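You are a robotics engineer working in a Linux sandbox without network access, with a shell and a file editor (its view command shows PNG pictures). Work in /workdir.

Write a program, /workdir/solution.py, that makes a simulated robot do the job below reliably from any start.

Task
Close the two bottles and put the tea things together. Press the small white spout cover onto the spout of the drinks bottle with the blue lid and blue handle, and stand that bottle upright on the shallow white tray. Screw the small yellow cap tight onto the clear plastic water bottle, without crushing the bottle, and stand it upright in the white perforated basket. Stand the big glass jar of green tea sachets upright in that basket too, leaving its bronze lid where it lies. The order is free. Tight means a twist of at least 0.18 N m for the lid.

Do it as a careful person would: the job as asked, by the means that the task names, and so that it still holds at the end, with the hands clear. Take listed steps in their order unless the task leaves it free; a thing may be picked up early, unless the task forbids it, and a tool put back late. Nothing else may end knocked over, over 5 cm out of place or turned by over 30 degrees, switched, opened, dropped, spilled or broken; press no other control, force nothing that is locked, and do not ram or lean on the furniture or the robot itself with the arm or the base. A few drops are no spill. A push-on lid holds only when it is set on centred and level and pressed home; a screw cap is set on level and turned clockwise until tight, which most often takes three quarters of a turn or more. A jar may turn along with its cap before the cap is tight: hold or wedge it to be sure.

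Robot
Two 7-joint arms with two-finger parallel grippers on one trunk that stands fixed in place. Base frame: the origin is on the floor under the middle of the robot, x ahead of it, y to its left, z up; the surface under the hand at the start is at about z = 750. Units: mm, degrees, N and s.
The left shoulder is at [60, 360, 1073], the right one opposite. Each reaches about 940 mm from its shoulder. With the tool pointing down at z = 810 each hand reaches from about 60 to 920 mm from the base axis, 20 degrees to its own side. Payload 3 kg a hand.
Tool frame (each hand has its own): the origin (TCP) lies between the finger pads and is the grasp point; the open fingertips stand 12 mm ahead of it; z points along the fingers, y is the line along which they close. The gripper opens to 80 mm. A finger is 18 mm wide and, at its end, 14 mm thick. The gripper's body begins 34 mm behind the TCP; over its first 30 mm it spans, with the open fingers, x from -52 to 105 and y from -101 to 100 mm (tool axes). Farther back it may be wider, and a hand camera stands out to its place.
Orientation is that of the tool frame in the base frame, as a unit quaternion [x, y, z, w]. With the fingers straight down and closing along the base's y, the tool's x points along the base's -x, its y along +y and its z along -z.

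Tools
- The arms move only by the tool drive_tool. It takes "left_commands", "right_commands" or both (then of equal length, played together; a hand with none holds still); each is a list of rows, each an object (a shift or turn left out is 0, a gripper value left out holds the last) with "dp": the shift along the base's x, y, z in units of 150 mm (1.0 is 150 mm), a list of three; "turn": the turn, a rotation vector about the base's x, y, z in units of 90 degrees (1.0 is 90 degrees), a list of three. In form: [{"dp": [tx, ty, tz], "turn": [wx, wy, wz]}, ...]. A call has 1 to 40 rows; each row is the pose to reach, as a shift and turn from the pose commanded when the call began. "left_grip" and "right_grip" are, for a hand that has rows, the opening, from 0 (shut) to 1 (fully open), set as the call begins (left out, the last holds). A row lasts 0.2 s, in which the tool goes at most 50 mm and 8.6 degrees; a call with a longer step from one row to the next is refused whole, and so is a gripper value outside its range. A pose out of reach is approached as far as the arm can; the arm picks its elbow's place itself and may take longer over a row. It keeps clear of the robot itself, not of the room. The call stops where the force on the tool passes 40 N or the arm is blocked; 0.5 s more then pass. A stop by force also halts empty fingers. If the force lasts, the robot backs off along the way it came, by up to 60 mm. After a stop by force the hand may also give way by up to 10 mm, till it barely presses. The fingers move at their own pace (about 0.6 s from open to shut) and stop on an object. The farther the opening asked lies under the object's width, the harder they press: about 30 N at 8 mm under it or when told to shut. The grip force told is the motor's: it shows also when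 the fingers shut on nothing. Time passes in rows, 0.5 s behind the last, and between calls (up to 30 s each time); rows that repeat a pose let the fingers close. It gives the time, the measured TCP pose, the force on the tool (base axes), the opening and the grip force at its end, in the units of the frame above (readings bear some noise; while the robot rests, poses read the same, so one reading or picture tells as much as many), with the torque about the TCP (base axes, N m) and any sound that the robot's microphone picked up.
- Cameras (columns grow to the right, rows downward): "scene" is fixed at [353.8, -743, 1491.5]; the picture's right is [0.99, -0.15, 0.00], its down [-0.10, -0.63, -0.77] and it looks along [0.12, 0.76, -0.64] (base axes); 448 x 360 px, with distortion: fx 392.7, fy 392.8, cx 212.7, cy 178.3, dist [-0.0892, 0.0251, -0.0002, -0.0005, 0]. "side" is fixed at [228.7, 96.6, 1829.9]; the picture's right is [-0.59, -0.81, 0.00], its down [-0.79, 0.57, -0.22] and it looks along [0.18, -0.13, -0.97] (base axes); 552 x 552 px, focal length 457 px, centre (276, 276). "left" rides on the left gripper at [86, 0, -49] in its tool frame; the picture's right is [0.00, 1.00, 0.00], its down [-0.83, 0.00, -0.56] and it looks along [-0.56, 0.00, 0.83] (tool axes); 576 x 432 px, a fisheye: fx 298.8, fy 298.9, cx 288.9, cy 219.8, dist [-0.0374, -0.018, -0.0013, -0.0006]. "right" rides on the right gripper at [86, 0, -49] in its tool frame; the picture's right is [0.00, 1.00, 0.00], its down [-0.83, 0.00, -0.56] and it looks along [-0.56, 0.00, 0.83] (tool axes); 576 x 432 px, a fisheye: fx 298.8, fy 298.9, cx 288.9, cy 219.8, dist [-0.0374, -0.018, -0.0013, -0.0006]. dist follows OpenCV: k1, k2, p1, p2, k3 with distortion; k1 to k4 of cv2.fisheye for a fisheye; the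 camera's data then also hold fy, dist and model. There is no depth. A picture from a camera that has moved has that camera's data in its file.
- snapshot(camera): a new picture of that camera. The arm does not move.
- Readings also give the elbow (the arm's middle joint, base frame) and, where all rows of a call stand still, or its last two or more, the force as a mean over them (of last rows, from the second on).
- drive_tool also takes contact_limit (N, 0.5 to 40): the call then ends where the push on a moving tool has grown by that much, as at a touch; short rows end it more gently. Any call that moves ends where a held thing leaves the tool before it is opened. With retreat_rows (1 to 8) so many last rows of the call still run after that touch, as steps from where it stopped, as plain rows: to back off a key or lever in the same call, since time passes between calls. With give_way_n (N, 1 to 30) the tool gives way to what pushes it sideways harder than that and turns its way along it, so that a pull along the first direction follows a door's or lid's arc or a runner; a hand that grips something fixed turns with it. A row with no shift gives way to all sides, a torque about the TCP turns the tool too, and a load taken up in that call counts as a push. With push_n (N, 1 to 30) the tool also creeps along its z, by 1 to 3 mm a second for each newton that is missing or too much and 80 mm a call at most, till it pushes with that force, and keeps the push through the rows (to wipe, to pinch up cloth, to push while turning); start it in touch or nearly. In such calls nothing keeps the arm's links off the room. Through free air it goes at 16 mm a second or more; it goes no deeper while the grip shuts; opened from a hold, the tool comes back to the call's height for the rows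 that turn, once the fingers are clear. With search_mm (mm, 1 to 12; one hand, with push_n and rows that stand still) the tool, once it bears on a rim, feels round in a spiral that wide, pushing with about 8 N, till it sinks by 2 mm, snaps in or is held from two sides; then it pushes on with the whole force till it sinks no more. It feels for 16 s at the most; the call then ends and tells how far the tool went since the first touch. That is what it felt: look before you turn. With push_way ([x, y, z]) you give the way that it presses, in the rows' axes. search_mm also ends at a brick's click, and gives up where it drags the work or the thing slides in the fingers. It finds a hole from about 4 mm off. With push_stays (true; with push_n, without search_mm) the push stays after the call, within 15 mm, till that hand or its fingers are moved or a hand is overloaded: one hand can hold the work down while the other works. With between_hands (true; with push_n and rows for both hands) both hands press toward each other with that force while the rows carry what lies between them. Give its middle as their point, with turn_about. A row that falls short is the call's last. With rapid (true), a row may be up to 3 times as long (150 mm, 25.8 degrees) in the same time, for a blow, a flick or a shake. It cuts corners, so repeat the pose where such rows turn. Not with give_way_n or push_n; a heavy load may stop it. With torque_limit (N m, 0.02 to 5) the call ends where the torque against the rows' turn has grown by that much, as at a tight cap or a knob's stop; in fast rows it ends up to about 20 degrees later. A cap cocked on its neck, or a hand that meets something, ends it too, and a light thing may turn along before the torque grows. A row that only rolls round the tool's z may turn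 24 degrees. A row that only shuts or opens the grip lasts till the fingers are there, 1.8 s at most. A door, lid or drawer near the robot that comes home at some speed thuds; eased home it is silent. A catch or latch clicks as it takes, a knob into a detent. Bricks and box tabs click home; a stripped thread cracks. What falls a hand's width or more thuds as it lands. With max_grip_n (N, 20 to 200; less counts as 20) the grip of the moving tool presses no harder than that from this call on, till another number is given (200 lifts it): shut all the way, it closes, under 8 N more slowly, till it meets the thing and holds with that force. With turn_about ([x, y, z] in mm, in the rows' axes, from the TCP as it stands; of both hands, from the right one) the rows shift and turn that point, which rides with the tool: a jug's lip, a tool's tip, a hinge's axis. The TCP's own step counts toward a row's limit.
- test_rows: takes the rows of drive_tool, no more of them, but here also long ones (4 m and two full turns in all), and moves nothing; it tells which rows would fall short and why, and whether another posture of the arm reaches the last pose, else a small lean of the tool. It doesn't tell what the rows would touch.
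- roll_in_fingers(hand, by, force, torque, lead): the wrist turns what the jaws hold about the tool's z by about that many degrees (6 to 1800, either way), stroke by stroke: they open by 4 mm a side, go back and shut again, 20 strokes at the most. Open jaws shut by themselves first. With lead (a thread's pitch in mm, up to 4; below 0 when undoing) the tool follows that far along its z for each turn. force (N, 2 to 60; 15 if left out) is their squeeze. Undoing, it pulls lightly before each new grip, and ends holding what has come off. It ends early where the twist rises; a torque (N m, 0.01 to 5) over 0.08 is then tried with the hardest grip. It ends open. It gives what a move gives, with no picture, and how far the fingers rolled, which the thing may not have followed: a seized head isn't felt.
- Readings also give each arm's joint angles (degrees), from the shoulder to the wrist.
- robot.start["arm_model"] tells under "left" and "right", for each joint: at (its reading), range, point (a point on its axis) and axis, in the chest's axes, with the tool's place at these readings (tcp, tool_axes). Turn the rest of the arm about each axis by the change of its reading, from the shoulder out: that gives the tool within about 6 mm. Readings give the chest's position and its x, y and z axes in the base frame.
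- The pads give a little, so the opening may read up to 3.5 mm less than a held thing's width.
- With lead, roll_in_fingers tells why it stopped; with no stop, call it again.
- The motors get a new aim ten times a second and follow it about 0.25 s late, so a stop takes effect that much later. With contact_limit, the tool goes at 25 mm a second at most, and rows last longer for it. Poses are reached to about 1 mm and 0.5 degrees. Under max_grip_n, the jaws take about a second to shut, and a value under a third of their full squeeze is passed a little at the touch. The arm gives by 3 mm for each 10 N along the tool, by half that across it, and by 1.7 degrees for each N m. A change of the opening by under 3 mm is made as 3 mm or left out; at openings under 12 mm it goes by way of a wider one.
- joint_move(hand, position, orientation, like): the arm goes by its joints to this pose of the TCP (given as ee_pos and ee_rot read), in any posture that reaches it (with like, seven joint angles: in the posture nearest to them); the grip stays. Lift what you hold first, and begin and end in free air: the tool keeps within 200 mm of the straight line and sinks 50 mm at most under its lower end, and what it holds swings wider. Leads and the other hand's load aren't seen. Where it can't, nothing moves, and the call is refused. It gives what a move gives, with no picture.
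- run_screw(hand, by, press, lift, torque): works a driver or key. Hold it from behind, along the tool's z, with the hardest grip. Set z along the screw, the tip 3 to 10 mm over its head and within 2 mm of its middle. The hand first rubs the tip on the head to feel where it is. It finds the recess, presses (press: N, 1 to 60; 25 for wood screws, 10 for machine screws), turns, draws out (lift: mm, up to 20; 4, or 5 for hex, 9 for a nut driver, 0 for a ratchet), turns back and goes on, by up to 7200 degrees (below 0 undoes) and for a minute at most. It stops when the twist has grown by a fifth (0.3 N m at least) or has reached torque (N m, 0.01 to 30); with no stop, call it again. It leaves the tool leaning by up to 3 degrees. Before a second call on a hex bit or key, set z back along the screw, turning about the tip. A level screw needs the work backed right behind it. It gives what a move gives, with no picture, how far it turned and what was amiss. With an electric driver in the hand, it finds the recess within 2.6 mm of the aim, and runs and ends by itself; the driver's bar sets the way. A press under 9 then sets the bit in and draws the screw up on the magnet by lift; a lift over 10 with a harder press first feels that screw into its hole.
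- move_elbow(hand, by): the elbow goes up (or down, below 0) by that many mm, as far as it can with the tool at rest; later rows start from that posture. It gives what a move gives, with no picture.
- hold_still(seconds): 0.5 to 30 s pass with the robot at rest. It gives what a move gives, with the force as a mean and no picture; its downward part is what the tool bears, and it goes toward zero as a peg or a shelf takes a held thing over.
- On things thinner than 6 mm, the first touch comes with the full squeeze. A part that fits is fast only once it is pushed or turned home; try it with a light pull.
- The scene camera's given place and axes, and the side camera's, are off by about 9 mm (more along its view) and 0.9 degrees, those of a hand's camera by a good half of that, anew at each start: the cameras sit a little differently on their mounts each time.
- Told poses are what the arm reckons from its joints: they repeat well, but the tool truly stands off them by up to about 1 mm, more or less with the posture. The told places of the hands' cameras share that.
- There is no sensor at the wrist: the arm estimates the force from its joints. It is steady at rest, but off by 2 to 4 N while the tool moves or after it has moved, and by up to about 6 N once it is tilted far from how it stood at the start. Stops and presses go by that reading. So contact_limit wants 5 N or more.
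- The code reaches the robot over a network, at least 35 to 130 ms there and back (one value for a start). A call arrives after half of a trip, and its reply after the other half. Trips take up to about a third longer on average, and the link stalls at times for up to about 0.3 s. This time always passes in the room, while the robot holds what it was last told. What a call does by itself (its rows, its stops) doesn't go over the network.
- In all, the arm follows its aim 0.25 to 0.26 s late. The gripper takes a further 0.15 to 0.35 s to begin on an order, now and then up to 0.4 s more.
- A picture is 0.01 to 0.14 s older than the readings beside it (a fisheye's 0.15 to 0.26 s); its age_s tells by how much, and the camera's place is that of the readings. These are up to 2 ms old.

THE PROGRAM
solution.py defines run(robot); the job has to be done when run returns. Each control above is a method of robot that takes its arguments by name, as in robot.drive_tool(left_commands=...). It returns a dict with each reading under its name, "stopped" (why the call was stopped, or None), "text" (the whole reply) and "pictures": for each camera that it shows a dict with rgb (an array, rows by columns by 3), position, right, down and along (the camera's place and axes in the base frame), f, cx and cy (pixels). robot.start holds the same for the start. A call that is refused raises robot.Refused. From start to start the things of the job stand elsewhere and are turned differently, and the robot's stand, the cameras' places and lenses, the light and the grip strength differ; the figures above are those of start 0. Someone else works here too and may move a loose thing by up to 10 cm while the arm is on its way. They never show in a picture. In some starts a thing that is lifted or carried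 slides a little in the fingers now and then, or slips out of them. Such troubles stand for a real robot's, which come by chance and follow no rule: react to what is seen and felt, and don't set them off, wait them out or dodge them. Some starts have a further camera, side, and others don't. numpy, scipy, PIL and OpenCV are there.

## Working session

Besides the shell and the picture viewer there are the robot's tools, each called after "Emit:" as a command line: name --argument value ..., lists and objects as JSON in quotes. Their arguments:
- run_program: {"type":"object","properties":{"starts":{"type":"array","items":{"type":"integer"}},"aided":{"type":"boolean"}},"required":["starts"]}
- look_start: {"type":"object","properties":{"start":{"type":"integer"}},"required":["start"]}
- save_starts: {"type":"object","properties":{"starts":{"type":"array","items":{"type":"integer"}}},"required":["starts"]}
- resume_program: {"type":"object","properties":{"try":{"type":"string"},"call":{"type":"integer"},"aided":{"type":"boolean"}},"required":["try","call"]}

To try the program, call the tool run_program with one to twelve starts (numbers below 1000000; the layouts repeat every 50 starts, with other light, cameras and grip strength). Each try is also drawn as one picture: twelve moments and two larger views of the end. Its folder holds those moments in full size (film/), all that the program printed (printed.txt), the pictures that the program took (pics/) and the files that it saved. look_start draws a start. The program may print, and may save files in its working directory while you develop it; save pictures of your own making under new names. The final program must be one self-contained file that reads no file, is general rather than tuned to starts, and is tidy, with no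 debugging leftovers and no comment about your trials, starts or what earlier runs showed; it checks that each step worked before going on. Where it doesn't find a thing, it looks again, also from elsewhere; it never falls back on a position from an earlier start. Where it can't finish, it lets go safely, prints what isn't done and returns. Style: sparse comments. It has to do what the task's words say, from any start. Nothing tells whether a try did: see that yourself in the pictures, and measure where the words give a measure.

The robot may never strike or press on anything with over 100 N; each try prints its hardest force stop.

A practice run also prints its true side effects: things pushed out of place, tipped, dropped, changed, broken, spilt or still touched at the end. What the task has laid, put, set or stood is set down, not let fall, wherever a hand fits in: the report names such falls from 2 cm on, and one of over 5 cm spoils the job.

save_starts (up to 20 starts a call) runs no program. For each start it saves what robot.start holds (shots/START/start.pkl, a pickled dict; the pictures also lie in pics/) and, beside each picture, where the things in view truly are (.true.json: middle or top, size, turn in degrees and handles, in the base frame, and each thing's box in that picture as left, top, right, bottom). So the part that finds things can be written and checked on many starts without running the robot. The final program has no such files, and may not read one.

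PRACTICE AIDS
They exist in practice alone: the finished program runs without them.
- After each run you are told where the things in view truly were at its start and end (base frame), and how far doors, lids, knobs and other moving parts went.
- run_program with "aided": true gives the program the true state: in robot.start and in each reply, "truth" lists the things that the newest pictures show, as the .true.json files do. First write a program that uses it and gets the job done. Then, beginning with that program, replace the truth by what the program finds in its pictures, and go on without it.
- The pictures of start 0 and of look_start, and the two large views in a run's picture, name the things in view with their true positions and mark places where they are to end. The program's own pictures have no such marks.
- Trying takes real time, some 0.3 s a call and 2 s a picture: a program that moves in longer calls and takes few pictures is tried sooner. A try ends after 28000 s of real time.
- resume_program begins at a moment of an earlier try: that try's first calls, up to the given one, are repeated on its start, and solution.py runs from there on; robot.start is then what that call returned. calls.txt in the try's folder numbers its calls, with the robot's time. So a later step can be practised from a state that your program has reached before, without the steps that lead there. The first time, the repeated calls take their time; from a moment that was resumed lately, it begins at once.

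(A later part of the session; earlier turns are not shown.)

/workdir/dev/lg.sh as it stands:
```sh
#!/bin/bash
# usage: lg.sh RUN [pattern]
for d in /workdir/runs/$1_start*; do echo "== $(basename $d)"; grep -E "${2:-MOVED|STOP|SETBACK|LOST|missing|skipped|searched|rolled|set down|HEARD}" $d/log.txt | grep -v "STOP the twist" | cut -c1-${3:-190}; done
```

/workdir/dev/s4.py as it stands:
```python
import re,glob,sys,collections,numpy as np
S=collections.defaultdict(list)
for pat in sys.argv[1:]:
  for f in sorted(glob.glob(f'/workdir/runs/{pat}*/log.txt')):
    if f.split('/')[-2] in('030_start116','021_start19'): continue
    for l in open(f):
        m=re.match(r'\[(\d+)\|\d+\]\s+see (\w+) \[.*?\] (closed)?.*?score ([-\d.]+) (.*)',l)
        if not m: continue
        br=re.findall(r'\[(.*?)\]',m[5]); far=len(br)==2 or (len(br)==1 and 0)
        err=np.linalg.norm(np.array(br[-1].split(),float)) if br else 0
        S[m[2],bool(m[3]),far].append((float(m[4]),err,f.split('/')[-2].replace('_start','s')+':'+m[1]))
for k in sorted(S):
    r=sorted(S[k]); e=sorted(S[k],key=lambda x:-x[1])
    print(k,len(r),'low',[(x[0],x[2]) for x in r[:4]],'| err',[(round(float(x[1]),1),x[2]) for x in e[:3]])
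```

Emit:
run_program --starts '[122,123,124,125,126,127,128,129,150,151,152,116]' --aided true

```text
start 122: the program ran to its end; ended at 542 s after 229 calls; force stops 0; side effects: none; picture: runs/032_start122/film.png
truly, at the start (base frame, mm): blue bottle lid middle [664.0, -237.0, 920.0], turned 60.0 degrees; water bottle middle [806.0, 238.0, 856.0], turned 1.0 degrees; blue drinks bottle middle [675.0, -220.0, 831.0], turned 60.0 degrees; shallow white tray middle [415.0, 281.0, 761.0], turned 12.0 degrees; white basket top [378.0, -140.0, 753.0], turned -21.0 degrees; big glass jar middle [705.0, -39.0, 850.0], turned -90.0 degrees; tall carton inner long flap middle [776.0, 391.0, 1288.0], turned to 168.3 degrees (shut 0.0, open 175.0); biscuit tub lid middle [817.0, 389.0, 1025.0], turned -90.0 degrees; biscuit tub middle [817.0, 389.0, 966.0], turned -90.0 degrees; white plastic basket middle [378.0, -140.0, 790.0], turned -21.0 degrees; controller power button middle [618.0, -371.0, 796.0], slid to -0.0 (shut 0.0, open 1.0); tall carton near short flap middle [684.0, 568.0, 1276.0], turned to -0.0 degrees (shut 0.0, open 175.0); controller thumb stick middle [638.0, -380.0, 802.0], turned to 0.0 degrees (shut 0.0, open 22.0); controller grip button middle [579.0, -368.0, 770.0], slid to -0.0 (shut 0.0, open 3.0); pink pen cap middle [915.0, 328.0, 1012.0], turned -90.0 degrees; green bag of rice crackers middle [745.0, -520.0, 1145.0], turned -88.0 degrees
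truly, at the end (base frame, mm): blue bottle lid middle [414.0, 283.0, 924.0], turned 60.0 degrees; water bottle middle [312.0, -115.0, 859.0], turned -16.0 degrees; blue drinks bottle middle [425.0, 300.0, 835.0], turned 60.0 degrees; shallow white tray middle [415.0, 281.0, 761.0], turned 12.0 degrees; white basket top [378.0, -140.0, 753.0], turned -21.0 degrees; big glass jar middle [419.0, -156.0, 853.0], turned -93.0 degrees; white spout cover middle [421.0, 281.0, 939.0], turned -90.0 degrees; tall carton near short flap middle [684.0, 568.0, 1276.0], turned to -0.0 degrees (shut 0.0, open 175.0)
truly, parts that move: tall carton inner long flap turns from 0 (shut) to 175 (open) degrees: 168.3 at the start, 168.3 to 168.3 on the way, 168.3 at the end; controller power button slides from 0 (shut) to 1 (open) mm: -0 at the start, -0 to -0 on the way, -0 at the end; tall carton near short flap turns from 0 (shut) to 175 (open) degrees: -0 at the start, -0 to -0 on the way, -0 at the end; controller thumb stick turns from 0 (shut) to 22 (open) degrees: 0 at the start, 0 to 0 on the way, 0 at the end; controller grip button slides from 0 (shut) to 3 (open) mm: -0 at the start, -0 to -0 on the way, -0 at the end; controller menu button slides from 0 (shut) to 1 (open) mm: -0 at the start, -0 to -0 on the way, -0 at the end

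start 123: the program ran to its end; ended at 565 s after 240 calls; force stops 0; side effects: none; picture: runs/032_start123/film.png
truly, at the start (base frame, mm): blue bottle lid middle [718.0, -245.0, 920.0], turned -90.0 degrees; water bottle middle [823.0, 135.0, 856.0], turned 167.0 degrees; blue drinks bottle middle [717.0, -265.0, 831.0], turned -90.0 degrees; shallow white tray middle [549.0, 235.0, 761.0], turned 97.0 degrees; white basket top [462.0, -370.0, 753.0], turned -87.0 degrees; big glass jar middle [805.0, -89.0, 850.0], turned -90.0 degrees; white plastic basket middle [462.0, -370.0, 790.0], turned -87.0 degrees; tall carton inner long flap middle [876.0, 341.0, 1288.0], turned to 168.3 degrees (shut 0.0, open 175.0); lid middle [680.0, 100.0, 756.0], turned -90.0 degrees
truly, at the end (base frame, mm): blue bottle lid middle [548.0, 233.0, 924.0], turned -91.0 degrees; water bottle middle [466.0, -437.0, 859.0], turned 163.0 degrees; blue drinks bottle middle [547.0, 213.0, 835.0], turned -91.0 degrees; shallow white tray middle [549.0, 235.0, 761.0], turned 97.0 degrees; white basket top [462.0, -370.0, 753.0], turned -87.0 degrees; big glass jar middle [458.0, -321.0, 853.0], turned -46.0 degrees; lid middle [466.0, -437.0, 963.0], turned 10.0 degrees; tea sachet middle [420.0, -345.0, 822.0], turned 125.0 degrees; tea sachet middle [427.0, -333.0, 822.0], turned -40.0 degrees; tea sachet middle [432.0, -301.0, 821.0], turned -113.0 degrees; tea sachet middle [456.0, -318.0, 822.0], turned 118.0 degrees; tea sachet middle [486.0, -335.0, 821.0], turned 74.0 degrees; white plastic basket middle [462.0, -370.0, 790.0], turned -87.0 degrees; tea sachet middle [469.0, -307.0, 819.0], turned 78.0 degrees
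truly, parts that move: tall carton inner long flap turns from 0 (shut) to 175 (open) degrees: 168.3 at the start, 168.3 to 168.3 on the way, 168.3 at the end; tall carton near short flap turns from 0 (shut) to 175 (open) degrees: -0 at the start, -0 to -0 on the way, -0 at the end; controller thumb stick turns from 0 (shut) to 22 (open) degrees: 0 at the start, 0 to 0 on the way, 0 at the end; controller menu button slides from 0 (shut) to 1 (open) mm: -0 at the start, -0 to -0 on the way, -0 at the end; controller power button slides from 0 (shut) to 1 (open) mm: -0 at the start, -0 to -0 on the way, -0 at the end; controller grip button slides from 0 (shut) to 3 (open) mm: -0 at the start, -0 to -0 on the way, -0 at the end; phone side key slides from 0 (shut) to 1 (open) mm: -0 at the start, -0 to -0 on the way, -0 at the end

start 124: the program ran to its end; ended at 528 s after 229 calls; force stops 0; side effects: none; picture: runs/032_start124/film.png
truly, at the start (base frame, mm): blue bottle lid middle [617.0, -157.0, 920.0], turned -110.0 degrees; water bottle middle [746.0, 230.0, 856.0], turned 169.0 degrees; blue drinks bottle middle [609.0, -175.0, 831.0], turned -110.0 degrees; shallow white tray middle [294.0, 149.0, 761.0], turned -19.0 degrees; white basket top [332.0, -123.0, 753.0], turned 165.0 degrees; big glass jar middle [655.0, 11.0, 850.0], turned -90.0 degrees; biscuit tub lid middle [767.0, 439.0, 1025.0], turned -90.0 degrees; tall carton inner long flap middle [726.0, 441.0, 1288.0], turned to 168.3 degrees (shut 0.0, open 175.0); green bag of rice crackers middle [695.0, -470.0, 1145.0], turned -88.0 degrees; biscuit tub middle [767.0, 439.0, 966.0], turned -90.0 degrees; controller menu button middle [579.0, -309.0, 796.0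], slid to -0.0 (shut 0.0, open 1.0); controller power button middle [568.0, -321.0, 796.0], slid to -0.0 (shut 0.0, open 1.0); controller thumb stick middle [588.0, -330.0, 802.0], turned to 0.0 degrees (shut 0.0, open 22.0); pink pen cap middle [865.0, 378.0, 1012.0], turned -90.0 degrees; lid middle [530.0, 200.0, 756.0], turned -90.0 degrees; red pen middle [838.0, 415.0, 961.0], turned -86.0 degrees
truly, at the end (base frame, mm): blue bottle lid middle [295.0, 150.0, 924.0], turned -110.0 degrees; water bottle middle [264.0, -106.0, 859.0], turned 170.0 degrees; blue drinks bottle middle [287.0, 132.0, 835.0], turned -110.0 degrees; shallow white tray middle [294.0, 149.0, 761.0], turned -19.0 degrees; white basket top [332.0, -123.0, 753.0], turned 165.0 degrees; big glass jar middle [375.0, -133.0, 853.0], turned -91.0 degrees; white spout cover middle [288.0, 150.0, 939.0], turned -90.0 degrees
truly, parts that move: tall carton inner long flap turns from 0 (shut) to 175 (open) degrees: 168.3 at the start, 168.3 to 168.3 on the way, 168.3 at the end; controller menu button slides from 0 (shut) to 1 (open) mm: -0 at the start, -0 to -0 on the way, -0 at the end; controller power button slides from 0 (shut) to 1 (open) mm: -0 at the start, -0 to -0 on the way, -0 at the end; controller thumb stick turns from 0 (shut) to 22 (open) degrees: 0 at the start, 0 to 0 on the way, 0 at the end; controller grip button slides from 0 (shut) to 3 (open) mm: -0 at the start, -0 to -0 on the way, -0 at the end; phone side key slides from 0 (shut) to 1 (open) mm: -0 at the start, -0 to -0 on the way, -0 at the end

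start 125: the program ran to its end; ended at 572 s after 240 calls; force stops 0; side effects: none; picture: runs/032_start125/film.png
truly, at the start (base frame, mm): blue bottle lid middle [760.0, -187.0, 920.0], turned -55.0 degrees; water bottle middle [800.0, 195.0, 856.0], turned 69.0 degrees; blue drinks bottle middle [771.0, -204.0, 831.0], turned -55.0 degrees; shallow white tray middle [533.0, 234.0, 761.0], turned -12.0 degrees; white basket top [458.0, -155.0, 753.0], turned -81.0 degrees; big glass jar middle [805.0, -38.0, 850.0], turned -90.0 degrees; white plastic basket middle [458.0, -155.0, 790.0], turned -81.0 degrees; tall carton inner long flap middle [876.0, 391.0, 1288.0], turned to 168.3 degrees (shut 0.0, open 175.0); lid middle [680.0, 150.0, 756.0], turned -90.0 degrees; tea sachet middle [773.0, -43.0, 822.0], turned -79.0 degrees; white spout cover middle [640.0, 40.0, 765.0], turned -90.0 degrees; tea sachet middle [762.0, -27.0, 819.0], turned 79.0 degrees; green bag of rice crackers middle [846.0, -520.0, 1145.0], turned -88.0 degrees; biscuit tub lid middle [917.0, 389.0, 1025.0], turned -90.0 degrees; tea sachet middle [801.0, -44.0, 821.0], turned 79.0 degrees; tea sachet middle [816.0, -67.0, 818.0], turned 31.0 degrees
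truly, at the end (base frame, mm): blue bottle lid middle [537.0, 233.0, 924.0], turned -55.0 degrees; water bottle middle [469.0, -223.0, 859.0], turned 71.0 degrees; blue drinks bottle middle [547.0, 216.0, 835.0], turned -55.0 degrees; shallow white tray middle [533.0, 234.0, 761.0], turned -12.0 degrees; white basket top [458.0, -155.0, 753.0], turned -81.0 degrees; big glass jar middle [463.0, -120.0, 853.0], turned -106.0 degrees; lid middle [469.0, -223.0, 963.0], turned -116.0 degrees
truly, parts that move: tall carton inner long flap turns from 0 (shut) to 175 (open) degrees: 168.3 at the start, 168.3 to 168.3 on the way, 168.3 at the end; controller thumb stick turns from 0 (shut) to 22 (open) degrees: 0 at the start, 0 to 0 on the way, 0 at the end; controller grip button slides from 0 (shut) to 3 (open) mm: -0 at the start, -0 to -0 on the way, -0 at the end; controller menu button slides from 0 (shut) to 1 (open) mm: -0 at the start, -0 to -0 on the way, -0 at the end; controller power button slides from 0 (shut) to 1 (open) mm: -0 at the start, -0 to -0 on the way, -0 at the end

start 126: the program ran to its end; ended at 730 s after 309 calls; force stops 0; side effects: none; picture: runs/032_start126/film.png
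truly, at the start (base frame, mm): blue bottle lid middle [625.0, -256.0, 920.0], turned 5.0 degrees; water bottle middle [776.0, 179.0, 856.0], turned 168.0 degrees; blue drinks bottle middle [645.0, -255.0, 831.0], turned 5.0 degrees; shallow white tray middle [378.0, 234.0, 761.0], turned 51.0 degrees; white basket top [388.0, -195.0, 753.0], turned 171.0 degrees; big glass jar middle [655.0, -88.0, 850.0], turned -90.0 degrees; biscuit tub lid middle [767.0, 339.0, 1025.0], turned -90.0 degrees; pink pen cap middle [865.0, 278.0, 1012.0], turned -90.0 degrees; biscuit tub middle [767.0, 339.0, 966.0], turned -90.0 degrees; red pen cap middle [848.0, 335.0, 999.0], turned -86.0 degrees; black marker cap middle [872.0, 330.0, 1003.0], turned -85.0 degrees; red pen middle [838.0, 316.0, 961.0], turned -86.0 degrees; black marker middle [858.0, 313.0, 963.0], turned -85.0 degrees; pink pen middle [867.0, 291.0, 967.0], turned -90.0 degrees; clear pen holder middle [847.0, 309.0, 947.0], turned -98.0 degrees; white plastic basket middle [388.0, -195.0, 790.0], turned 171.0 degrees
truly, at the end (base frame, mm): blue bottle lid middle [376.0, 237.0, 924.0], turned 5.0 degrees; water bottle middle [317.0, -185.0, 859.0], turned 145.0 degrees; blue drinks bottle middle [395.0, 237.0, 835.0], turned 5.0 degrees; shallow white tray middle [378.0, 234.0, 761.0], turned 50.0 degrees; white basket top [388.0, -195.0, 753.0], turned 171.0 degrees; big glass jar middle [431.0, -204.0, 853.0], turned -90.0 degrees; white spout cover middle [378.0, 229.0, 939.0], turned -75.0 degrees; lid middle [317.0, -185.0, 963.0], turned 24.0 degrees
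truly, parts that move: controller menu button slides from 0 (shut) to 1 (open) mm: -0 at the start, -0 to -0 on the way, -0 at the end; controller power button slides from 0 (shut) to 1 (open) mm: -0 at the start, -0 to -0 on the way, -0 at the end; controller thumb stick turns from 0 (shut) to 22 (open) degrees: 0 at the start, 0 to 0 on the way, 0 at the end; controller grip button slides from 0 (shut) to 3 (open) mm: -0 at the start, -0 to -0 on the way, -0 at the end
setback (screw the cap tight onto the water bottle): the right arm was stopped on its way: stopped in row 4 (right hand): the held thing left the tool; the commanded pose is now the measured one
setback (screw the cap tight onto the water bottle): the water didn't arrive: stopped in row 5 (right hand): the held thing left the tool; the commanded pose is now the measured one

start 127: the program ran to its end; ended at 547 s after 229 calls; force stops 0; side effects: none; picture: runs/032_start127/film.png
truly, at the start (base frame, mm): blue bottle lid middle [746.0, -271.0, 920.0], turned 82.0 degrees; water bottle middle [733.0, 201.0, 856.0], turned 69.0 degrees; blue drinks bottle middle [750.0, -251.0, 831.0], turned 82.0 degrees; shallow white tray middle [437.0, 241.0, 761.0], turned -54.0 degrees; white basket top [422.0, -219.0, 753.0], turned 105.0 degrees; big glass jar middle [755.0, -39.0, 850.0], turned -90.0 degrees; green bag of rice crackers middle [795.0, -520.0, 1145.0], turned -88.0 degrees; tall carton inner long flap middle [826.0, 391.0, 1288.0], turned to 168.3 degrees (shut 0.0, open 175.0); biscuit tub lid middle [867.0, 389.0, 1025.0], turned -90.0 degrees; controller thumb stick middle [688.0, -380.0, 802.0], turned to 0.0 degrees (shut 0.0, open 22.0); lid middle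 [630.0, 150.0, 756.0], turned -90.0 degrees; biscuit tub middle [867.0, 389.0, 966.0], turned -90.0 degrees; big parcel middle [799.0, -595.0, 1015.0], turned -93.0 degrees; tea sachet middle [748.0, -6.0, 818.0], turned -154.0 degrees; tea sachet middle [712.0, -27.0, 819.0], turned 79.0 degrees; white spout cover middle [590.0, 40.0, 765.0], turned -90.0 degrees
truly, at the end (base frame, mm): blue bottle lid middle [436.0, 243.0, 924.0], turned 82.0 degrees; water bottle middle [439.0, -286.0, 859.0], turned 68.0 degrees; blue drinks bottle middle [440.0, 262.0, 835.0], turned 82.0 degrees; shallow white tray middle [437.0, 241.0, 761.0], turned -54.0 degrees; white basket top [422.0, -219.0, 753.0], turned 105.0 degrees; big glass jar middle [411.0, -175.0, 853.0], turned -91.0 degrees; lid middle [439.0, -286.0, 963.0], turned -180.0 degrees; white spout cover middle [443.0, 244.0, 939.0], turned -89.0 degrees
truly, parts that move: tall carton inner long flap turns from 0 (shut) to 175 (open) degrees: 168.3 at the start, 168.3 to 168.3 on the way, 168.3 at the end; controller thumb stick turns from 0 (shut) to 22 (open) degrees: 0 at the start, 0 to 0 on the way, 0 at the end; controller grip button slides from 0 (shut) to 3 (open) mm: -0 at the start, -0 to -0 on the way, -0 at the end; controller menu button slides from 0 (shut) to 1 (open) mm: -0 at the start, -0 to -0 on the way, -0 at the end; controller power button slides from 0 (shut) to 1 (open) mm: -0 at the start, -0 to -0 on the way, -0 at the end; tall carton near short flap turns from 0 (shut) to 175 (open) degrees: -0 at the start, -0 to -0 on the way, -0 at the end

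start 128: the program ran to its end; ended at 600 s after 256 calls; force stops 0; side effects: none; picture: runs/032_start128/film.png
truly, at the start (base frame, mm): blue bottle lid middle [702.0, -166.0, 920.0], turned -75.0 degrees; water bottle middle [696.0, -41.0, 856.0], turned -145.0 degrees; blue drinks bottle middle [706.0, -185.0, 831.0], turned -75.0 degrees; shallow white tray middle [525.0, 26.0, 761.0], turned 62.0 degrees; white basket top [506.0, -353.0, 753.0], turned -77.0 degrees; big glass jar middle [855.0, -38.0, 850.0], turned -90.0 degrees; lid middle [730.0, 150.0, 756.0], turned -90.0 degrees; white plastic basket middle [506.0, -353.0, 790.0], turned -77.0 degrees; white spout cover middle [690.0, 40.0, 765.0], turned -90.0 degrees; biscuit tub lid middle [967.0, 389.0, 1025.0], turned -90.0 degrees; tea sachet middle [812.0, -27.0, 819.0], turned 79.0 degrees; tea sachet middle [848.0, -6.0, 818.0], turned -154.0 degrees; pink phone middle [789.0, 301.0, 755.0], turned -87.0 degrees; tea sachet middle [823.0, -43.0, 822.0], turned -79.0 degrees; biscuit tub middle [967.0, 389.0, 966.0], turned -90.0 degrees; tea sachet middle [851.0, -44.0, 821.0], turned 79.0 degrees
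truly, at the end (base frame, mm): blue bottle lid middle [527.0, 27.0, 924.0], turned -75.0 degrees; water bottle middle [520.0, -421.0, 859.0], turned -145.0 degrees; blue drinks bottle middle [531.0, 7.0, 835.0], turned -75.0 degrees; shallow white tray middle [525.0, 26.0, 761.0], turned 62.0 degrees; white basket top [506.0, -353.0, 753.0], turned -77.0 degrees; big glass jar middle [497.0, -309.0, 853.0], turned -46.0 degrees; lid middle [520.0, -421.0, 963.0], turned 180.0 degrees; tea sachet middle [459.0, -332.0, 822.0], turned 124.0 degrees; tea sachet middle [467.0, -321.0, 822.0], turned -41.0 degrees
truly, parts that move: controller thumb stick turns from 0 (shut) to 22 (open) degrees: 0 at the start, 0 to 0 on the way, 0 at the end; controller grip button slides from 0 (shut) to 3 (open) mm: -0 at the start, -0 to -0 on the way, -0 at the end; controller menu button slides from 0 (shut) to 1 (open) mm: -0 at the start, -0 to -0 on the way, -0 at the end; controller power button slides from 0 (shut) to 1 (open) mm: -0 at the start, -0 to -0 on the way, -0 at the end; tall carton inner long flap turns from 0 (shut) to 175 (open) degrees: 168.3 at the start, 168.3 to 168.3 on the way, 168.3 at the end; tall carton near short flap turns from 0 (shut) to 175 (open) degrees: -0 at the start, -0 to -0 on the way, -0 at the end

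start 129: the program ran to its end; ended at 587 s after 260 calls; force stops 0; side effects: none; picture: runs/032_start129/film.png
truly, at the start (base frame, mm): blue bottle lid middle [538.0, -142.0, 920.0], turned -23.0 degrees; water bottle middle [731.0, 170.0, 856.0], turned 131.0 degrees; blue drinks bottle middle [556.0, -151.0, 831.0], turned -23.0 degrees; shallow white tray middle [335.0, 142.0, 761.0], turned 48.0 degrees; white basket top [307.0, -141.0, 753.0], turned -113.0 degrees; big glass jar middle [655.0, 11.0, 850.0], turned -90.0 degrees; green bag of rice crackers middle [695.0, -470.0, 1145.0], turned -88.0 degrees; biscuit tub lid middle [767.0, 439.0, 1025.0], turned -90.0 degrees; controller thumb stick middle [588.0, -330.0, 802.0], turned to 0.0 degrees (shut 0.0, open 22.0); big parcel middle [699.0, -545.0, 1015.0], turned -93.0 degrees; game controller middle [539.0, -324.0, 773.0], turned -88.0 degrees; controller grip button middle [529.0, -318.0, 770.0], slid to -0.0 (shut 0.0, open 3.0); biscuit tub middle [767.0, 439.0, 966.0], turned -90.0 degrees; lid middle [530.0, 200.0, 756.0], turned -90.0 degrees; tea sachet middle [648.0, 44.0, 818.0], turned -154.0 degrees; tea sachet middle [612.0, 23.0, 819.0], turned 79.0 degrees
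truly, at the end (base frame, mm): blue bottle lid middle [335.0, 142.0, 924.0], turned -24.0 degrees; water bottle middle [280.0, -208.0, 859.0], turned 135.0 degrees; blue drinks bottle middle [353.0, 133.0, 835.0], turned -24.0 degrees; shallow white tray middle [335.0, 142.0, 761.0], turned 48.0 degrees; white basket top [307.0, -141.0, 753.0], turned -113.0 degrees; big glass jar middle [323.0, -101.0, 853.0], turned -92.0 degrees; lid middle [280.0, -208.0, 963.0], turned -147.0 degrees
truly, parts that move: controller thumb stick turns from 0 (shut) to 22 (open) degrees: 0 at the start, 0 to 0 on the way, 0 at the end; controller grip button slides from 0 (shut) to 3 (open) mm: -0 at the start, -0 to -0 on the way, -0 at the end; controller menu button slides from 0 (shut) to 1 (open) mm: -0 at the start, -0 to -0 on the way, -0 at the end; controller power button slides from 0 (shut) to 1 (open) mm: -0 at the start, -0 to -0 on the way, -0 at the end
setback (stand the drinks bottle on the tray): the blue didn't arrive: stopped in row 11 (right hand): the held thing left the tool; the commanded pose is now the measured one

start 150: the program ran to its end; ended at 545 s after 238 calls; force stops 0; side effects: none; picture: runs/032_start150/film.png
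truly, at the start (base frame, mm): blue bottle lid middle [664.0, -179.0, 920.0], turned -168.0 degrees; water bottle middle [823.0, -7.0, 856.0], turned -68.0 degrees; blue drinks bottle middle [645.0, -182.0, 831.0], turned -168.0 degrees; shallow white tray middle [326.0, 175.0, 761.0], turned 6.0 degrees; white basket top [425.0, -151.0, 753.0], turned -76.0 degrees; big glass jar middle [705.0, -39.0, 850.0], turned -90.0 degrees; green bag of rice crackers middle [745.0, -520.0, 1145.0], turned -88.0 degrees; lid middle [580.0, 150.0, 756.0], turned -90.0 degrees; white spout cover middle [540.0, 40.0, 765.0], turned -90.0 degrees; tea sachet middle [662.0, -27.0, 819.0], turned 79.0 degrees; tea sachet middle [698.0, -6.0, 818.0], turned -154.0 degrees; tea sachet middle [673.0, -43.0, 822.0], turned -79.0 degrees; tea sachet middle [701.0, -44.0, 821.0], turned 79.0 degrees; tea sachet middle [725.0, -35.0, 817.0], turned 34.0 degrees; biscuit tub lid middle [817.0, 389.0, 1025.0], turned -90.0 degrees; tea sachet middle [728.0, -47.0, 819.0], turned 25.0 degrees
truly, at the end (base frame, mm): blue bottle lid middle [326.0, 174.0, 924.0], turned -168.0 degrees; water bottle middle [441.0, -219.0, 859.0], turned -95.0 degrees; blue drinks bottle middle [307.0, 171.0, 835.0], turned -168.0 degrees; shallow white tray middle [326.0, 175.0, 761.0], turned 6.0 degrees; white basket top [425.0, -151.0, 753.0], turned -76.0 degrees; big glass jar middle [415.0, -107.0, 853.0], turned -93.0 degrees; lid middle [441.0, -219.0, 963.0], turned -176.0 degrees; white spout cover middle [323.0, 180.0, 939.0], turned -61.0 degrees
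truly, parts that move: controller thumb stick turns from 0 (shut) to 22 (open) degrees: 0 at the start, 0 to 0 on the way, 0 at the end; controller power button slides from 0 (shut) to 1 (open) mm: -0 at the start, -0 to -0 on the way, -0 at the end; controller grip button slides from 0 (shut) to 3 (open) mm: -0 at the start, -0 to -0 on the way, -0 at the end; controller menu button slides from 0 (shut) to 1 (open) mm: -0 at the start, -0 to -0 on the way, -0 at the end

start 151: the program ran to its end; ended at 544 s after 238 calls; force stops 0; side effects: none; picture: runs/032_start151/film.png
truly, at the start (base frame, mm): blue bottle lid middle [601.0, -55.0, 920.0], turned -76.0 degrees; water bottle middle [889.0, 114.0, 856.0], turned 24.0 degrees; blue drinks bottle middle [605.0, -74.0, 831.0], turned -76.0 degrees; shallow white tray middle [470.0, 287.0, 761.0], turned 2.0 degrees; white basket top [387.0, -120.0, 753.0], turned 84.0 degrees; big glass jar middle [755.0, -39.0, 850.0], turned -90.0 degrees; controller thumb stick middle [688.0, -380.0, 802.0], turned to 0.0 degrees (shut 0.0, open 22.0); tea sachet middle [723.0, -43.0, 822.0], turned -79.0 degrees; controller grip button middle [629.0, -368.0, 770.0], slid to -0.0 (shut 0.0, open 3.0); game controller middle [639.0, -374.0, 773.0], turned -88.0 degrees; green bag of rice crackers middle [795.0, -520.0, 1145.0], turned -88.0 degrees; tea sachet middle [712.0, -27.0, 819.0], turned 79.0 degrees; tea sachet middle [766.0, -67.0, 818.0], turned 31.0 degrees; tea sachet middle [751.0, -44.0, 821.0], turned 79.0 degrees; tea sachet middle [778.0, -47.0, 819.0], turned 25.0 degrees; white plastic basket middle [387.0, -120.0, 790.0], turned 84.0 degrees
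truly, at the end (base frame, mm): blue bottle lid middle [471.0, 287.0, 924.0], turned -76.0 degrees; water bottle middle [394.0, -53.0, 859.0], turned 55.0 degrees; blue drinks bottle middle [475.0, 268.0, 835.0], turned -76.0 degrees; shallow white tray middle [470.0, 287.0, 761.0], turned 2.0 degrees; white basket top [387.0, -120.0, 753.0], turned 84.0 degrees; big glass jar middle [383.0, -165.0, 853.0], turned -106.0 degrees; white spout cover middle [464.0, 284.0, 939.0], turned -106.0 degrees
truly, parts that move: controller thumb stick turns from 0 (shut) to 22 (open) degrees: 0 at the start, 0 to 0 on the way, 0 at the end; controller grip button slides from 0 (shut) to 3 (open) mm: -0 at the start, -0 to -0 on the way, -0 at the end; tall carton inner long flap turns from 0 (shut) to 175 (open) degrees: 168.3 at the start, 168.3 to 168.3 on the way, 168.3 at the end; controller menu button slides from 0 (shut) to 1 (open) mm: -0 at the start, -0 to -0 on the way, -0 at the end; controller power button slides from 0 (shut) to 1 (open) mm: -0 at the start, -0 to -0 on the way, -0 at the end

start 152: the program ran to its end; ended at 530 s after 231 calls; force stops 0; side effects: none; picture: runs/032_start152/film.png
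truly, at the start (base frame, mm): blue bottle lid middle [659.0, -200.0, 920.0], turned -73.0 degrees; water bottle middle [840.0, -15.0, 856.0], turned 6.0 degrees; blue drinks bottle middle [664.0, -219.0, 831.0], turned -73.0 degrees; shallow white tray middle [319.0, 288.0, 761.0], turned -55.0 degrees; white basket top [388.0, -141.0, 753.0], turned 172.0 degrees; big glass jar middle [705.0, -39.0, 850.0], turned -90.0 degrees; tall carton inner long flap middle [776.0, 391.0, 1288.0], turned to 168.3 degrees (shut 0.0, open 175.0); white plastic basket middle [388.0, -141.0, 790.0], turned 172.0 degrees; biscuit tub lid middle [817.0, 389.0, 1025.0], turned -90.0 degrees; controller grip button middle [579.0, -368.0, 770.0], slid to -0.0 (shut 0.0, open 3.0); controller thumb stick middle [638.0, -380.0, 802.0], turned to 0.0 degrees (shut 0.0, open 22.0); game controller middle [589.0, -374.0, 773.0], turned -88.0 degrees; tea sachet middle [673.0, -43.0, 822.0], turned -79.0 degrees; green bag of rice crackers middle [745.0, -520.0, 1145.0], turned -88.0 degrees; biscuit tub middle [817.0, 389.0, 966.0], turned -90.0 degrees; tea sachet middle [662.0, -27.0, 819.0], turned 79.0 degrees
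truly, at the end (base frame, mm): blue bottle lid middle [320.0, 288.0, 924.0], turned -74.0 degrees; water bottle middle [318.0, -131.0, 859.0], turned 6.0 degrees; blue drinks bottle middle [324.0, 269.0, 835.0], turned -74.0 degrees; shallow white tray middle [319.0, 288.0, 761.0], turned -55.0 degrees; white basket top [388.0, -141.0, 753.0], turned 172.0 degrees; big glass jar middle [433.0, -148.0, 853.0], turned -90.0 degrees; white spout cover middle [314.0, 284.0, 939.0], turned -90.0 degrees; lid middle [318.0, -131.0, 963.0], turned 14.0 degrees; tall carton near short flap middle [684.0, 568.0, 1276.0], turned to -0.0 degrees (shut 0.0, open 175.0)
truly, parts that move: tall carton inner long flap turns from 0 (shut) to 175 (open) degrees: 168.3 at the start, 168.3 to 168.3 on the way, 168.3 at the end; controller grip button slides from 0 (shut) to 3 (open) mm: -0 at the start, -0 to -0 on the way, -0 at the end; controller thumb stick turns from 0 (shut) to 22 (open) degrees: 0 at the start, 0 to 0 on the way, 0 at the end; tall carton near short flap turns from 0 (shut) to 175 (open) degrees: -0 at the start, -0 to -0 on the way, -0 at the end; controller menu button slides from 0 (shut) to 1 (open) mm: -0 at the start, -0 to -0 on the way, -0 at the end; controller power button slides from 0 (shut) to 1 (open) mm: -0 at the start, -0 to -0 on the way, -0 at the end

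start 116: the program ran to its end; ended at 561 s after 232 calls; force stops 0; side effects: none; picture: runs/032_start116/film.png
truly, at the start (base frame, mm): blue bottle lid middle [739.0, -280.0, 920.0], turned 157.0 degrees; water bottle middle [807.0, 30.0, 856.0], turned -154.0 degrees; blue drinks bottle middle [722.0, -271.0, 831.0], turned 157.0 degrees; shallow white tray middle [418.0, 217.0, 761.0], turned -50.0 degrees; white basket top [407.0, -147.0, 753.0], turned 86.0 degrees; big glass jar middle [755.0, -89.0, 850.0], turned -90.0 degrees; green bag of rice crackers middle [795.0, -570.0, 1145.0], turned -88.0 degrees; tall carton inner long flap middle [826.0, 341.0, 1288.0], turned to 168.3 degrees (shut 0.0, open 175.0); lid middle [630.0, 100.0, 756.0], turned -90.0 degrees; controller thumb stick middle [688.0, -430.0, 802.0], turned to 0.0 degrees (shut 0.0, open 22.0); tea sachet middle [723.0, -93.0, 822.0], turned -79.0 degrees; white spout cover middle [590.0, -10.0, 765.0], turned -90.0 degrees; white plastic basket middle [407.0, -147.0, 790.0], turned 86.0 degrees; controller grip button middle [629.0, -418.0, 770.0], slid to -0.0 (shut 0.0, open 3.0); tea sachet middle [712.0, -77.0, 819.0], turned 79.0 degrees; game controller middle [639.0, -424.0, 773.0], turned -88.0 degrees
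truly, at the end (base frame, mm): blue bottle lid middle [418.0, 217.0, 924.0], turned 158.0 degrees; water bottle middle [403.0, -217.0, 859.0], turned -155.0 degrees; blue drinks bottle middle [400.0, 225.0, 835.0], turned 158.0 degrees; shallow white tray middle [418.0, 217.0, 761.0], turned -50.0 degrees; white basket top [407.0, -147.0, 753.0], turned 86.0 degrees; big glass jar middle [411.0, -102.0, 853.0], turned -89.0 degrees; lid middle [403.0, -217.0, 963.0], turned 0.0 degrees; white spout cover middle [419.0, 224.0, 939.0], turned 135.0 degrees
truly, parts that move: tall carton inner long flap turns from 0 (shut) to 175 (open) degrees: 168.3 at the start, 168.3 to 168.3 on the way, 168.3 at the end; controller thumb stick turns from 0 (shut) to 22 (open) degrees: 0 at the start, 0 to 0 on the way, 0 at the end; controller grip button slides from 0 (shut) to 3 (open) mm: -0 at the start, -0 to -0 on the way, -0 at the end; tall carton near short flap turns from 0 (shut) to 175 (open) degrees: -0 at the start, -0 to -0 on the way, -0 at the end; controller menu button slides from 0 (shut) to 1 (open) mm: -0 at the start, -0 to -0 on the way, -0 at the end; controller power button slides from 0 (shut) to 1 (open) mm: -0 at the start, -0 to -0 on the way, -0 at the end
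```

```bash
cd /workdir && dev/lg.sh 032 "MOVED|SETBACK|LOST|SIDESTEP|searched| twist [0-9-]" 170; python3 dev/s4.py 032 | cut -c1-210
```

```text
== 032_start116
[61|147] searched [-2.3 -0.7  0.1  0.   0.2]
[65|180] twist 0.32 0.27 -0.37 [ 572.6 -156.9  967.8   11.     0.4] 30.8
== 032_start122
[64|176] twist 0.3 0.22 -0.26 [423.6  20.6 967.8  41.9   0.6] 30.9
[65|178] twist 0.29 0.24 -0.23 [423.7  20.4 967.8  38.9   0.6] 30.9
[66|179] twist 0.43 0.42 -0.32 [423.7  20.4 967.8  36.3   0.6] 30.7
== 032_start123
[68|179] twist 0.19 0.17 -0.24 [520.   -2.  967.   12.2  -0.2] 30.3
[69|180] twist 0.57 0.54 -0.62 [519.6  -1.8 966.9   9.9  -0.2] 30.3
[72|186] MOVED water bottle [521.0, -3.0, 857.0] -> [526.0, 0.0, 857.0] yaw 167.0 162.0 tilt 0 L [520.2, 1.6, 882.5] R [520.1, -1.6, 1027.1]
[72|186] MOVED lid [521.0, -3.0, 960.0] -> [526.0, 0.0, 960.0] yaw 15.0 10.0 tilt 0 L [520.2, 1.6, 882.5] R [520.1, -1.6, 1027.1]
== 032_start124
[65|145] searched [-0.9  0.9  0.2  0.   0. ]
[69|177] twist 0.5 0.47 -0.63 [445.1  21.4 967.8  13.3   0.1] 30.7
== 032_start125
[64|141] searched [ 3.  -0.4  0.5  0.1  0.2]
[68|182] twist 0.37 0.25 -0.57 [646.6 -31.3 968.8 -80.8   0.1] 30.7
[100|255] MOVED big glass jar [805.0, -38.0, 850.0] -> [821.0, -46.0, 853.0] yaw -90.0 -105.0 tilt 3 L [786.3, -71.4, 940.4] R [259.4, -529.3, 1150.1]
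[106|273] MOVED big glass jar [457.0, -116.0, 856.0] -> [463.0, -120.0, 853.0] yaw -104.0 -106.0 tilt 0 L [423.9, -139.4, 943.7] R [259.4, -529.3, 1150.1]
== 032_start126
[47|123] MOVED lid [530.0, 100.0, 817.0] -> [476.0, 27.0, 756.0] yaw -90.0 -74.0 tilt 0 L [260.0, 529.7, 1149.6] R [529.2, 98.7, 963.5]
[47|123] SETBACK the right arm was stopped on its way: stopped in row 4 (right hand): the held thing left the tool; the commanded pose is now the measured one ~~~~~~~~~^^
[71|177] LOST right [342.6 -15.3 976.5  30.   -0.1] F [1.2, -2.3, -1.1] M [0.59, 0.13, 0.12] gap 0.0 gf 23.0 q [-20 -27  70 143  33  52  -4] stopped in row 5 (right hand)
[74|180] SETBACK the water didn't arrive: stopped in row 5 (right hand): the held thing left the tool; the commanded pose is now the measured one ~~~~~~~~~~^^^^^^^^^^^^^^
[252|600] twist 0.32 0.45 -0.1 [647.2 -81.9 969.6  69.2   0.5] 30.6
[255|606] MOVED water bottle [646.0, -80.0, 857.0] -> [646.0, -76.0, 856.0] yaw 145.0 145.0 tilt 0 L [646.1, -79.4, 882.4] R [646.9, -81.7, 1029.8]
[255|606] MOVED lid [646.0, -84.0, 961.0] -> [646.0, -76.0, 960.0] yaw 23.0 23.0 tilt 0 L [646.1, -79.4, 882.4] R [646.9, -81.7, 1029.8]
== 032_start127
[68|179] twist 0.32 0.27 -0.06 [548.  317.8 969.   10.7   0.8] 30.8
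== 032_start128
[65|144] searched [ 2.4  1.1  0.2 -0.4  0.6]
[69|184] twist 0.28 0.04 -0.29 [474.6 219.3 968.3 -47.6  -0.1] 30.6
[70|186] twist 0.38 0.21 -0.3 [474.2 219.4 968.6 -50.7  -0. ] 30.6
== 032_start129
[67|172] twist 0.29 0.49 -0.28 [ 422.6  366.2  968.4 -136.4   -0.3] 30.9
[68|174] twist 0.43 0.59 -0.48 [ 422.8  366.2  968.4 -139.1   -0.1] 30.6
[162|389] LOST right [ 515.2  -63.  1016.6   30.     0.2] F [-1.9, 0.2, 0.9] M [0.01, -0.1, -0.11] gap 0.0 gf 25.2 q [ 12   3  22 124  -1  53   4] stopped in row 11 (righ
[165|392] SETBACK the blue didn't arrive: stopped in row 11 (right hand): the held thing left the tool; the commanded pose is now the measured one ~~~~~~~~~~^^^^^^^^^^^^^
== 032_start150
[72|192] twist 0.43 0.11 -0.88 [496.9 319.1 967.2 -46.2   0.2] 30.6
== 032_start151
[67|176] twist 0.48 0.61 -0.51 [424.8  95.  967.7  13.3  -0.2] 30.6
== 032_start152
[69|176] twist 0.54 0.56 -0.65 [448.5  19.2 967.1  13.8   0.1] 30.4
('basket', False, True) 75 low [(1.46, '032s128:198'), (1.46, '032s128:256'), (1.5, '032s128:167'), (1.61, '032s128:131')] | err [(2.7, '032s124:151'), (2.1, '032s126:155'), (2.0, '032s124:122')]
('blue', False, 0) 37 low [(1.77, '032s123:207'), (1.78, '032s129:223'), (1.88, '032s150:207'), (1.9, '032s126:182')] | err [(3.0, '032s150:164'), (2.0, '032s152:196'), (2.0, '032s116:155')]
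('blue', False, True) 61 low [(1.3, '032s122:183'), (1.5, '032s116:182'), (1.84, '032s150:194'), (1.93, '032s127:183')] | err [(2.5, '032s151:30'), (2.4, '032s151:157'), (2.2, '032s150:129')]
('blue', True, 0) 24 low [(1.64, '032s127:209'), (1.73, '032s116:203'), (1.76, '032s116:212'), (1.81, '032s127:200')] | err [(3.3, '032s150:221'), (2.7, '032s127:200'), (2.2, '032s152:203')]
('blue', True, True) 14 low [(1.37, '032s122:229'), (1.49, '032s116:232'), (1.81, '032s150:238'), (1.85, '032s129:260')] | err [(2.5, '032s127:229'), (2.3, '032s126:214'), (2.2, '032s129:260')]
('cap', False, 0) 26 low [(2.03, '032s124:47'), (2.07, '032s124:44'), (2.07, '032s125:45'), (2.1, '032s125:43')] | err [(2.4, '032s128:44'), (2.0, '032s151:42'), (1.9, '032s126:40')]
('cap', False, True) 17 low [(2.21, '032s128:30'), (2.23, '032s126:64'), (2.27, '032s125:30'), (2.29, '032s116:30')] | err [(1.3, '032s126:214'), (1.3, '032s126:155'), (1.2, '032s124:30')]
('cover', False, 0) 28 low [(1.26, '032s116:185'), (1.71, '032s116:187'), (1.75, '032s129:215'), (1.85, '032s129:213')] | err [(1.9, '032s127:185'), (1.7, '032s127:187'), (1.6, '032s128:214')]
('cover', False, True) 61 low [(1.65, '032s125:30'), (1.65, '032s123:30'), (1.83, '032s123:194'), (1.83, '032s123:159')] | err [(1.5, '032s124:151'), (1.3, '032s151:93'), (1.3, '032s123:159')]
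('jar', False, 0) 12 low [(1.4, '032s125:95'), (1.43, '032s151:95'), (1.52, '032s128:98'), (1.56, '032s123:97')] | err [(10.1, '032s125:95'), (2.7, '032s122:91'), (2.3, '032s123:97')]
('jar', False, True) 75 low [(1.52, '032s128:30'), (1.54, '032s116:30'), (1.57, '032s123:30'), (1.58, '032s125:30')] | err [(7.5, '032s151:157'), (7.4, '032s151:129'), (6.6, '032s151:191')]
('tray', False, True) 75 low [(1.48, '032s152:231'), (1.55, '032s152:183'), (1.59, '032s125:240'), (1.63, '032s128:198')] | err [(2.0, '032s116:182'), (2.0, '032s125:240'), (2.0, '032s124:95')]
('water', False, 0) 62 low [(1.58, '032s125:51'), (1.65, '032s125:53'), (1.77, '032s129:49'), (1.78, '032s129:51')] | err [(2.5, '032s125:61'), (2.1, '032s125:51'), (2.0, '032s123:32')]
('water', False, True) 17 low [(2.23, '032s125:30'), (2.4, '032s123:30'), (2.4, '032s126:28'), (2.51, '032s152:30')] | err [(1.8, '032s122:30'), (1.7, '032s124:30'), (1.7, '032s126:64')]
('water', True, 0) 24 low [(1.8, '032s128:133'), (1.8, '032s116:70'), (1.81, '032s124:74'), (1.85, '032s127:73')] | err [(2.0, '032s123:74'), (1.8, '032s124:124'), (1.5, '032s125:73')]
('water', True, True) 58 low [(2.53, '032s128:167'), (2.78, '032s128:198'), (2.83, '032s128:256'), (3.28, '032s123:194')] | err [(3.8, '032s123:194'), (3.2, '032s123:240'), (3.0, '032s127:154')]
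```

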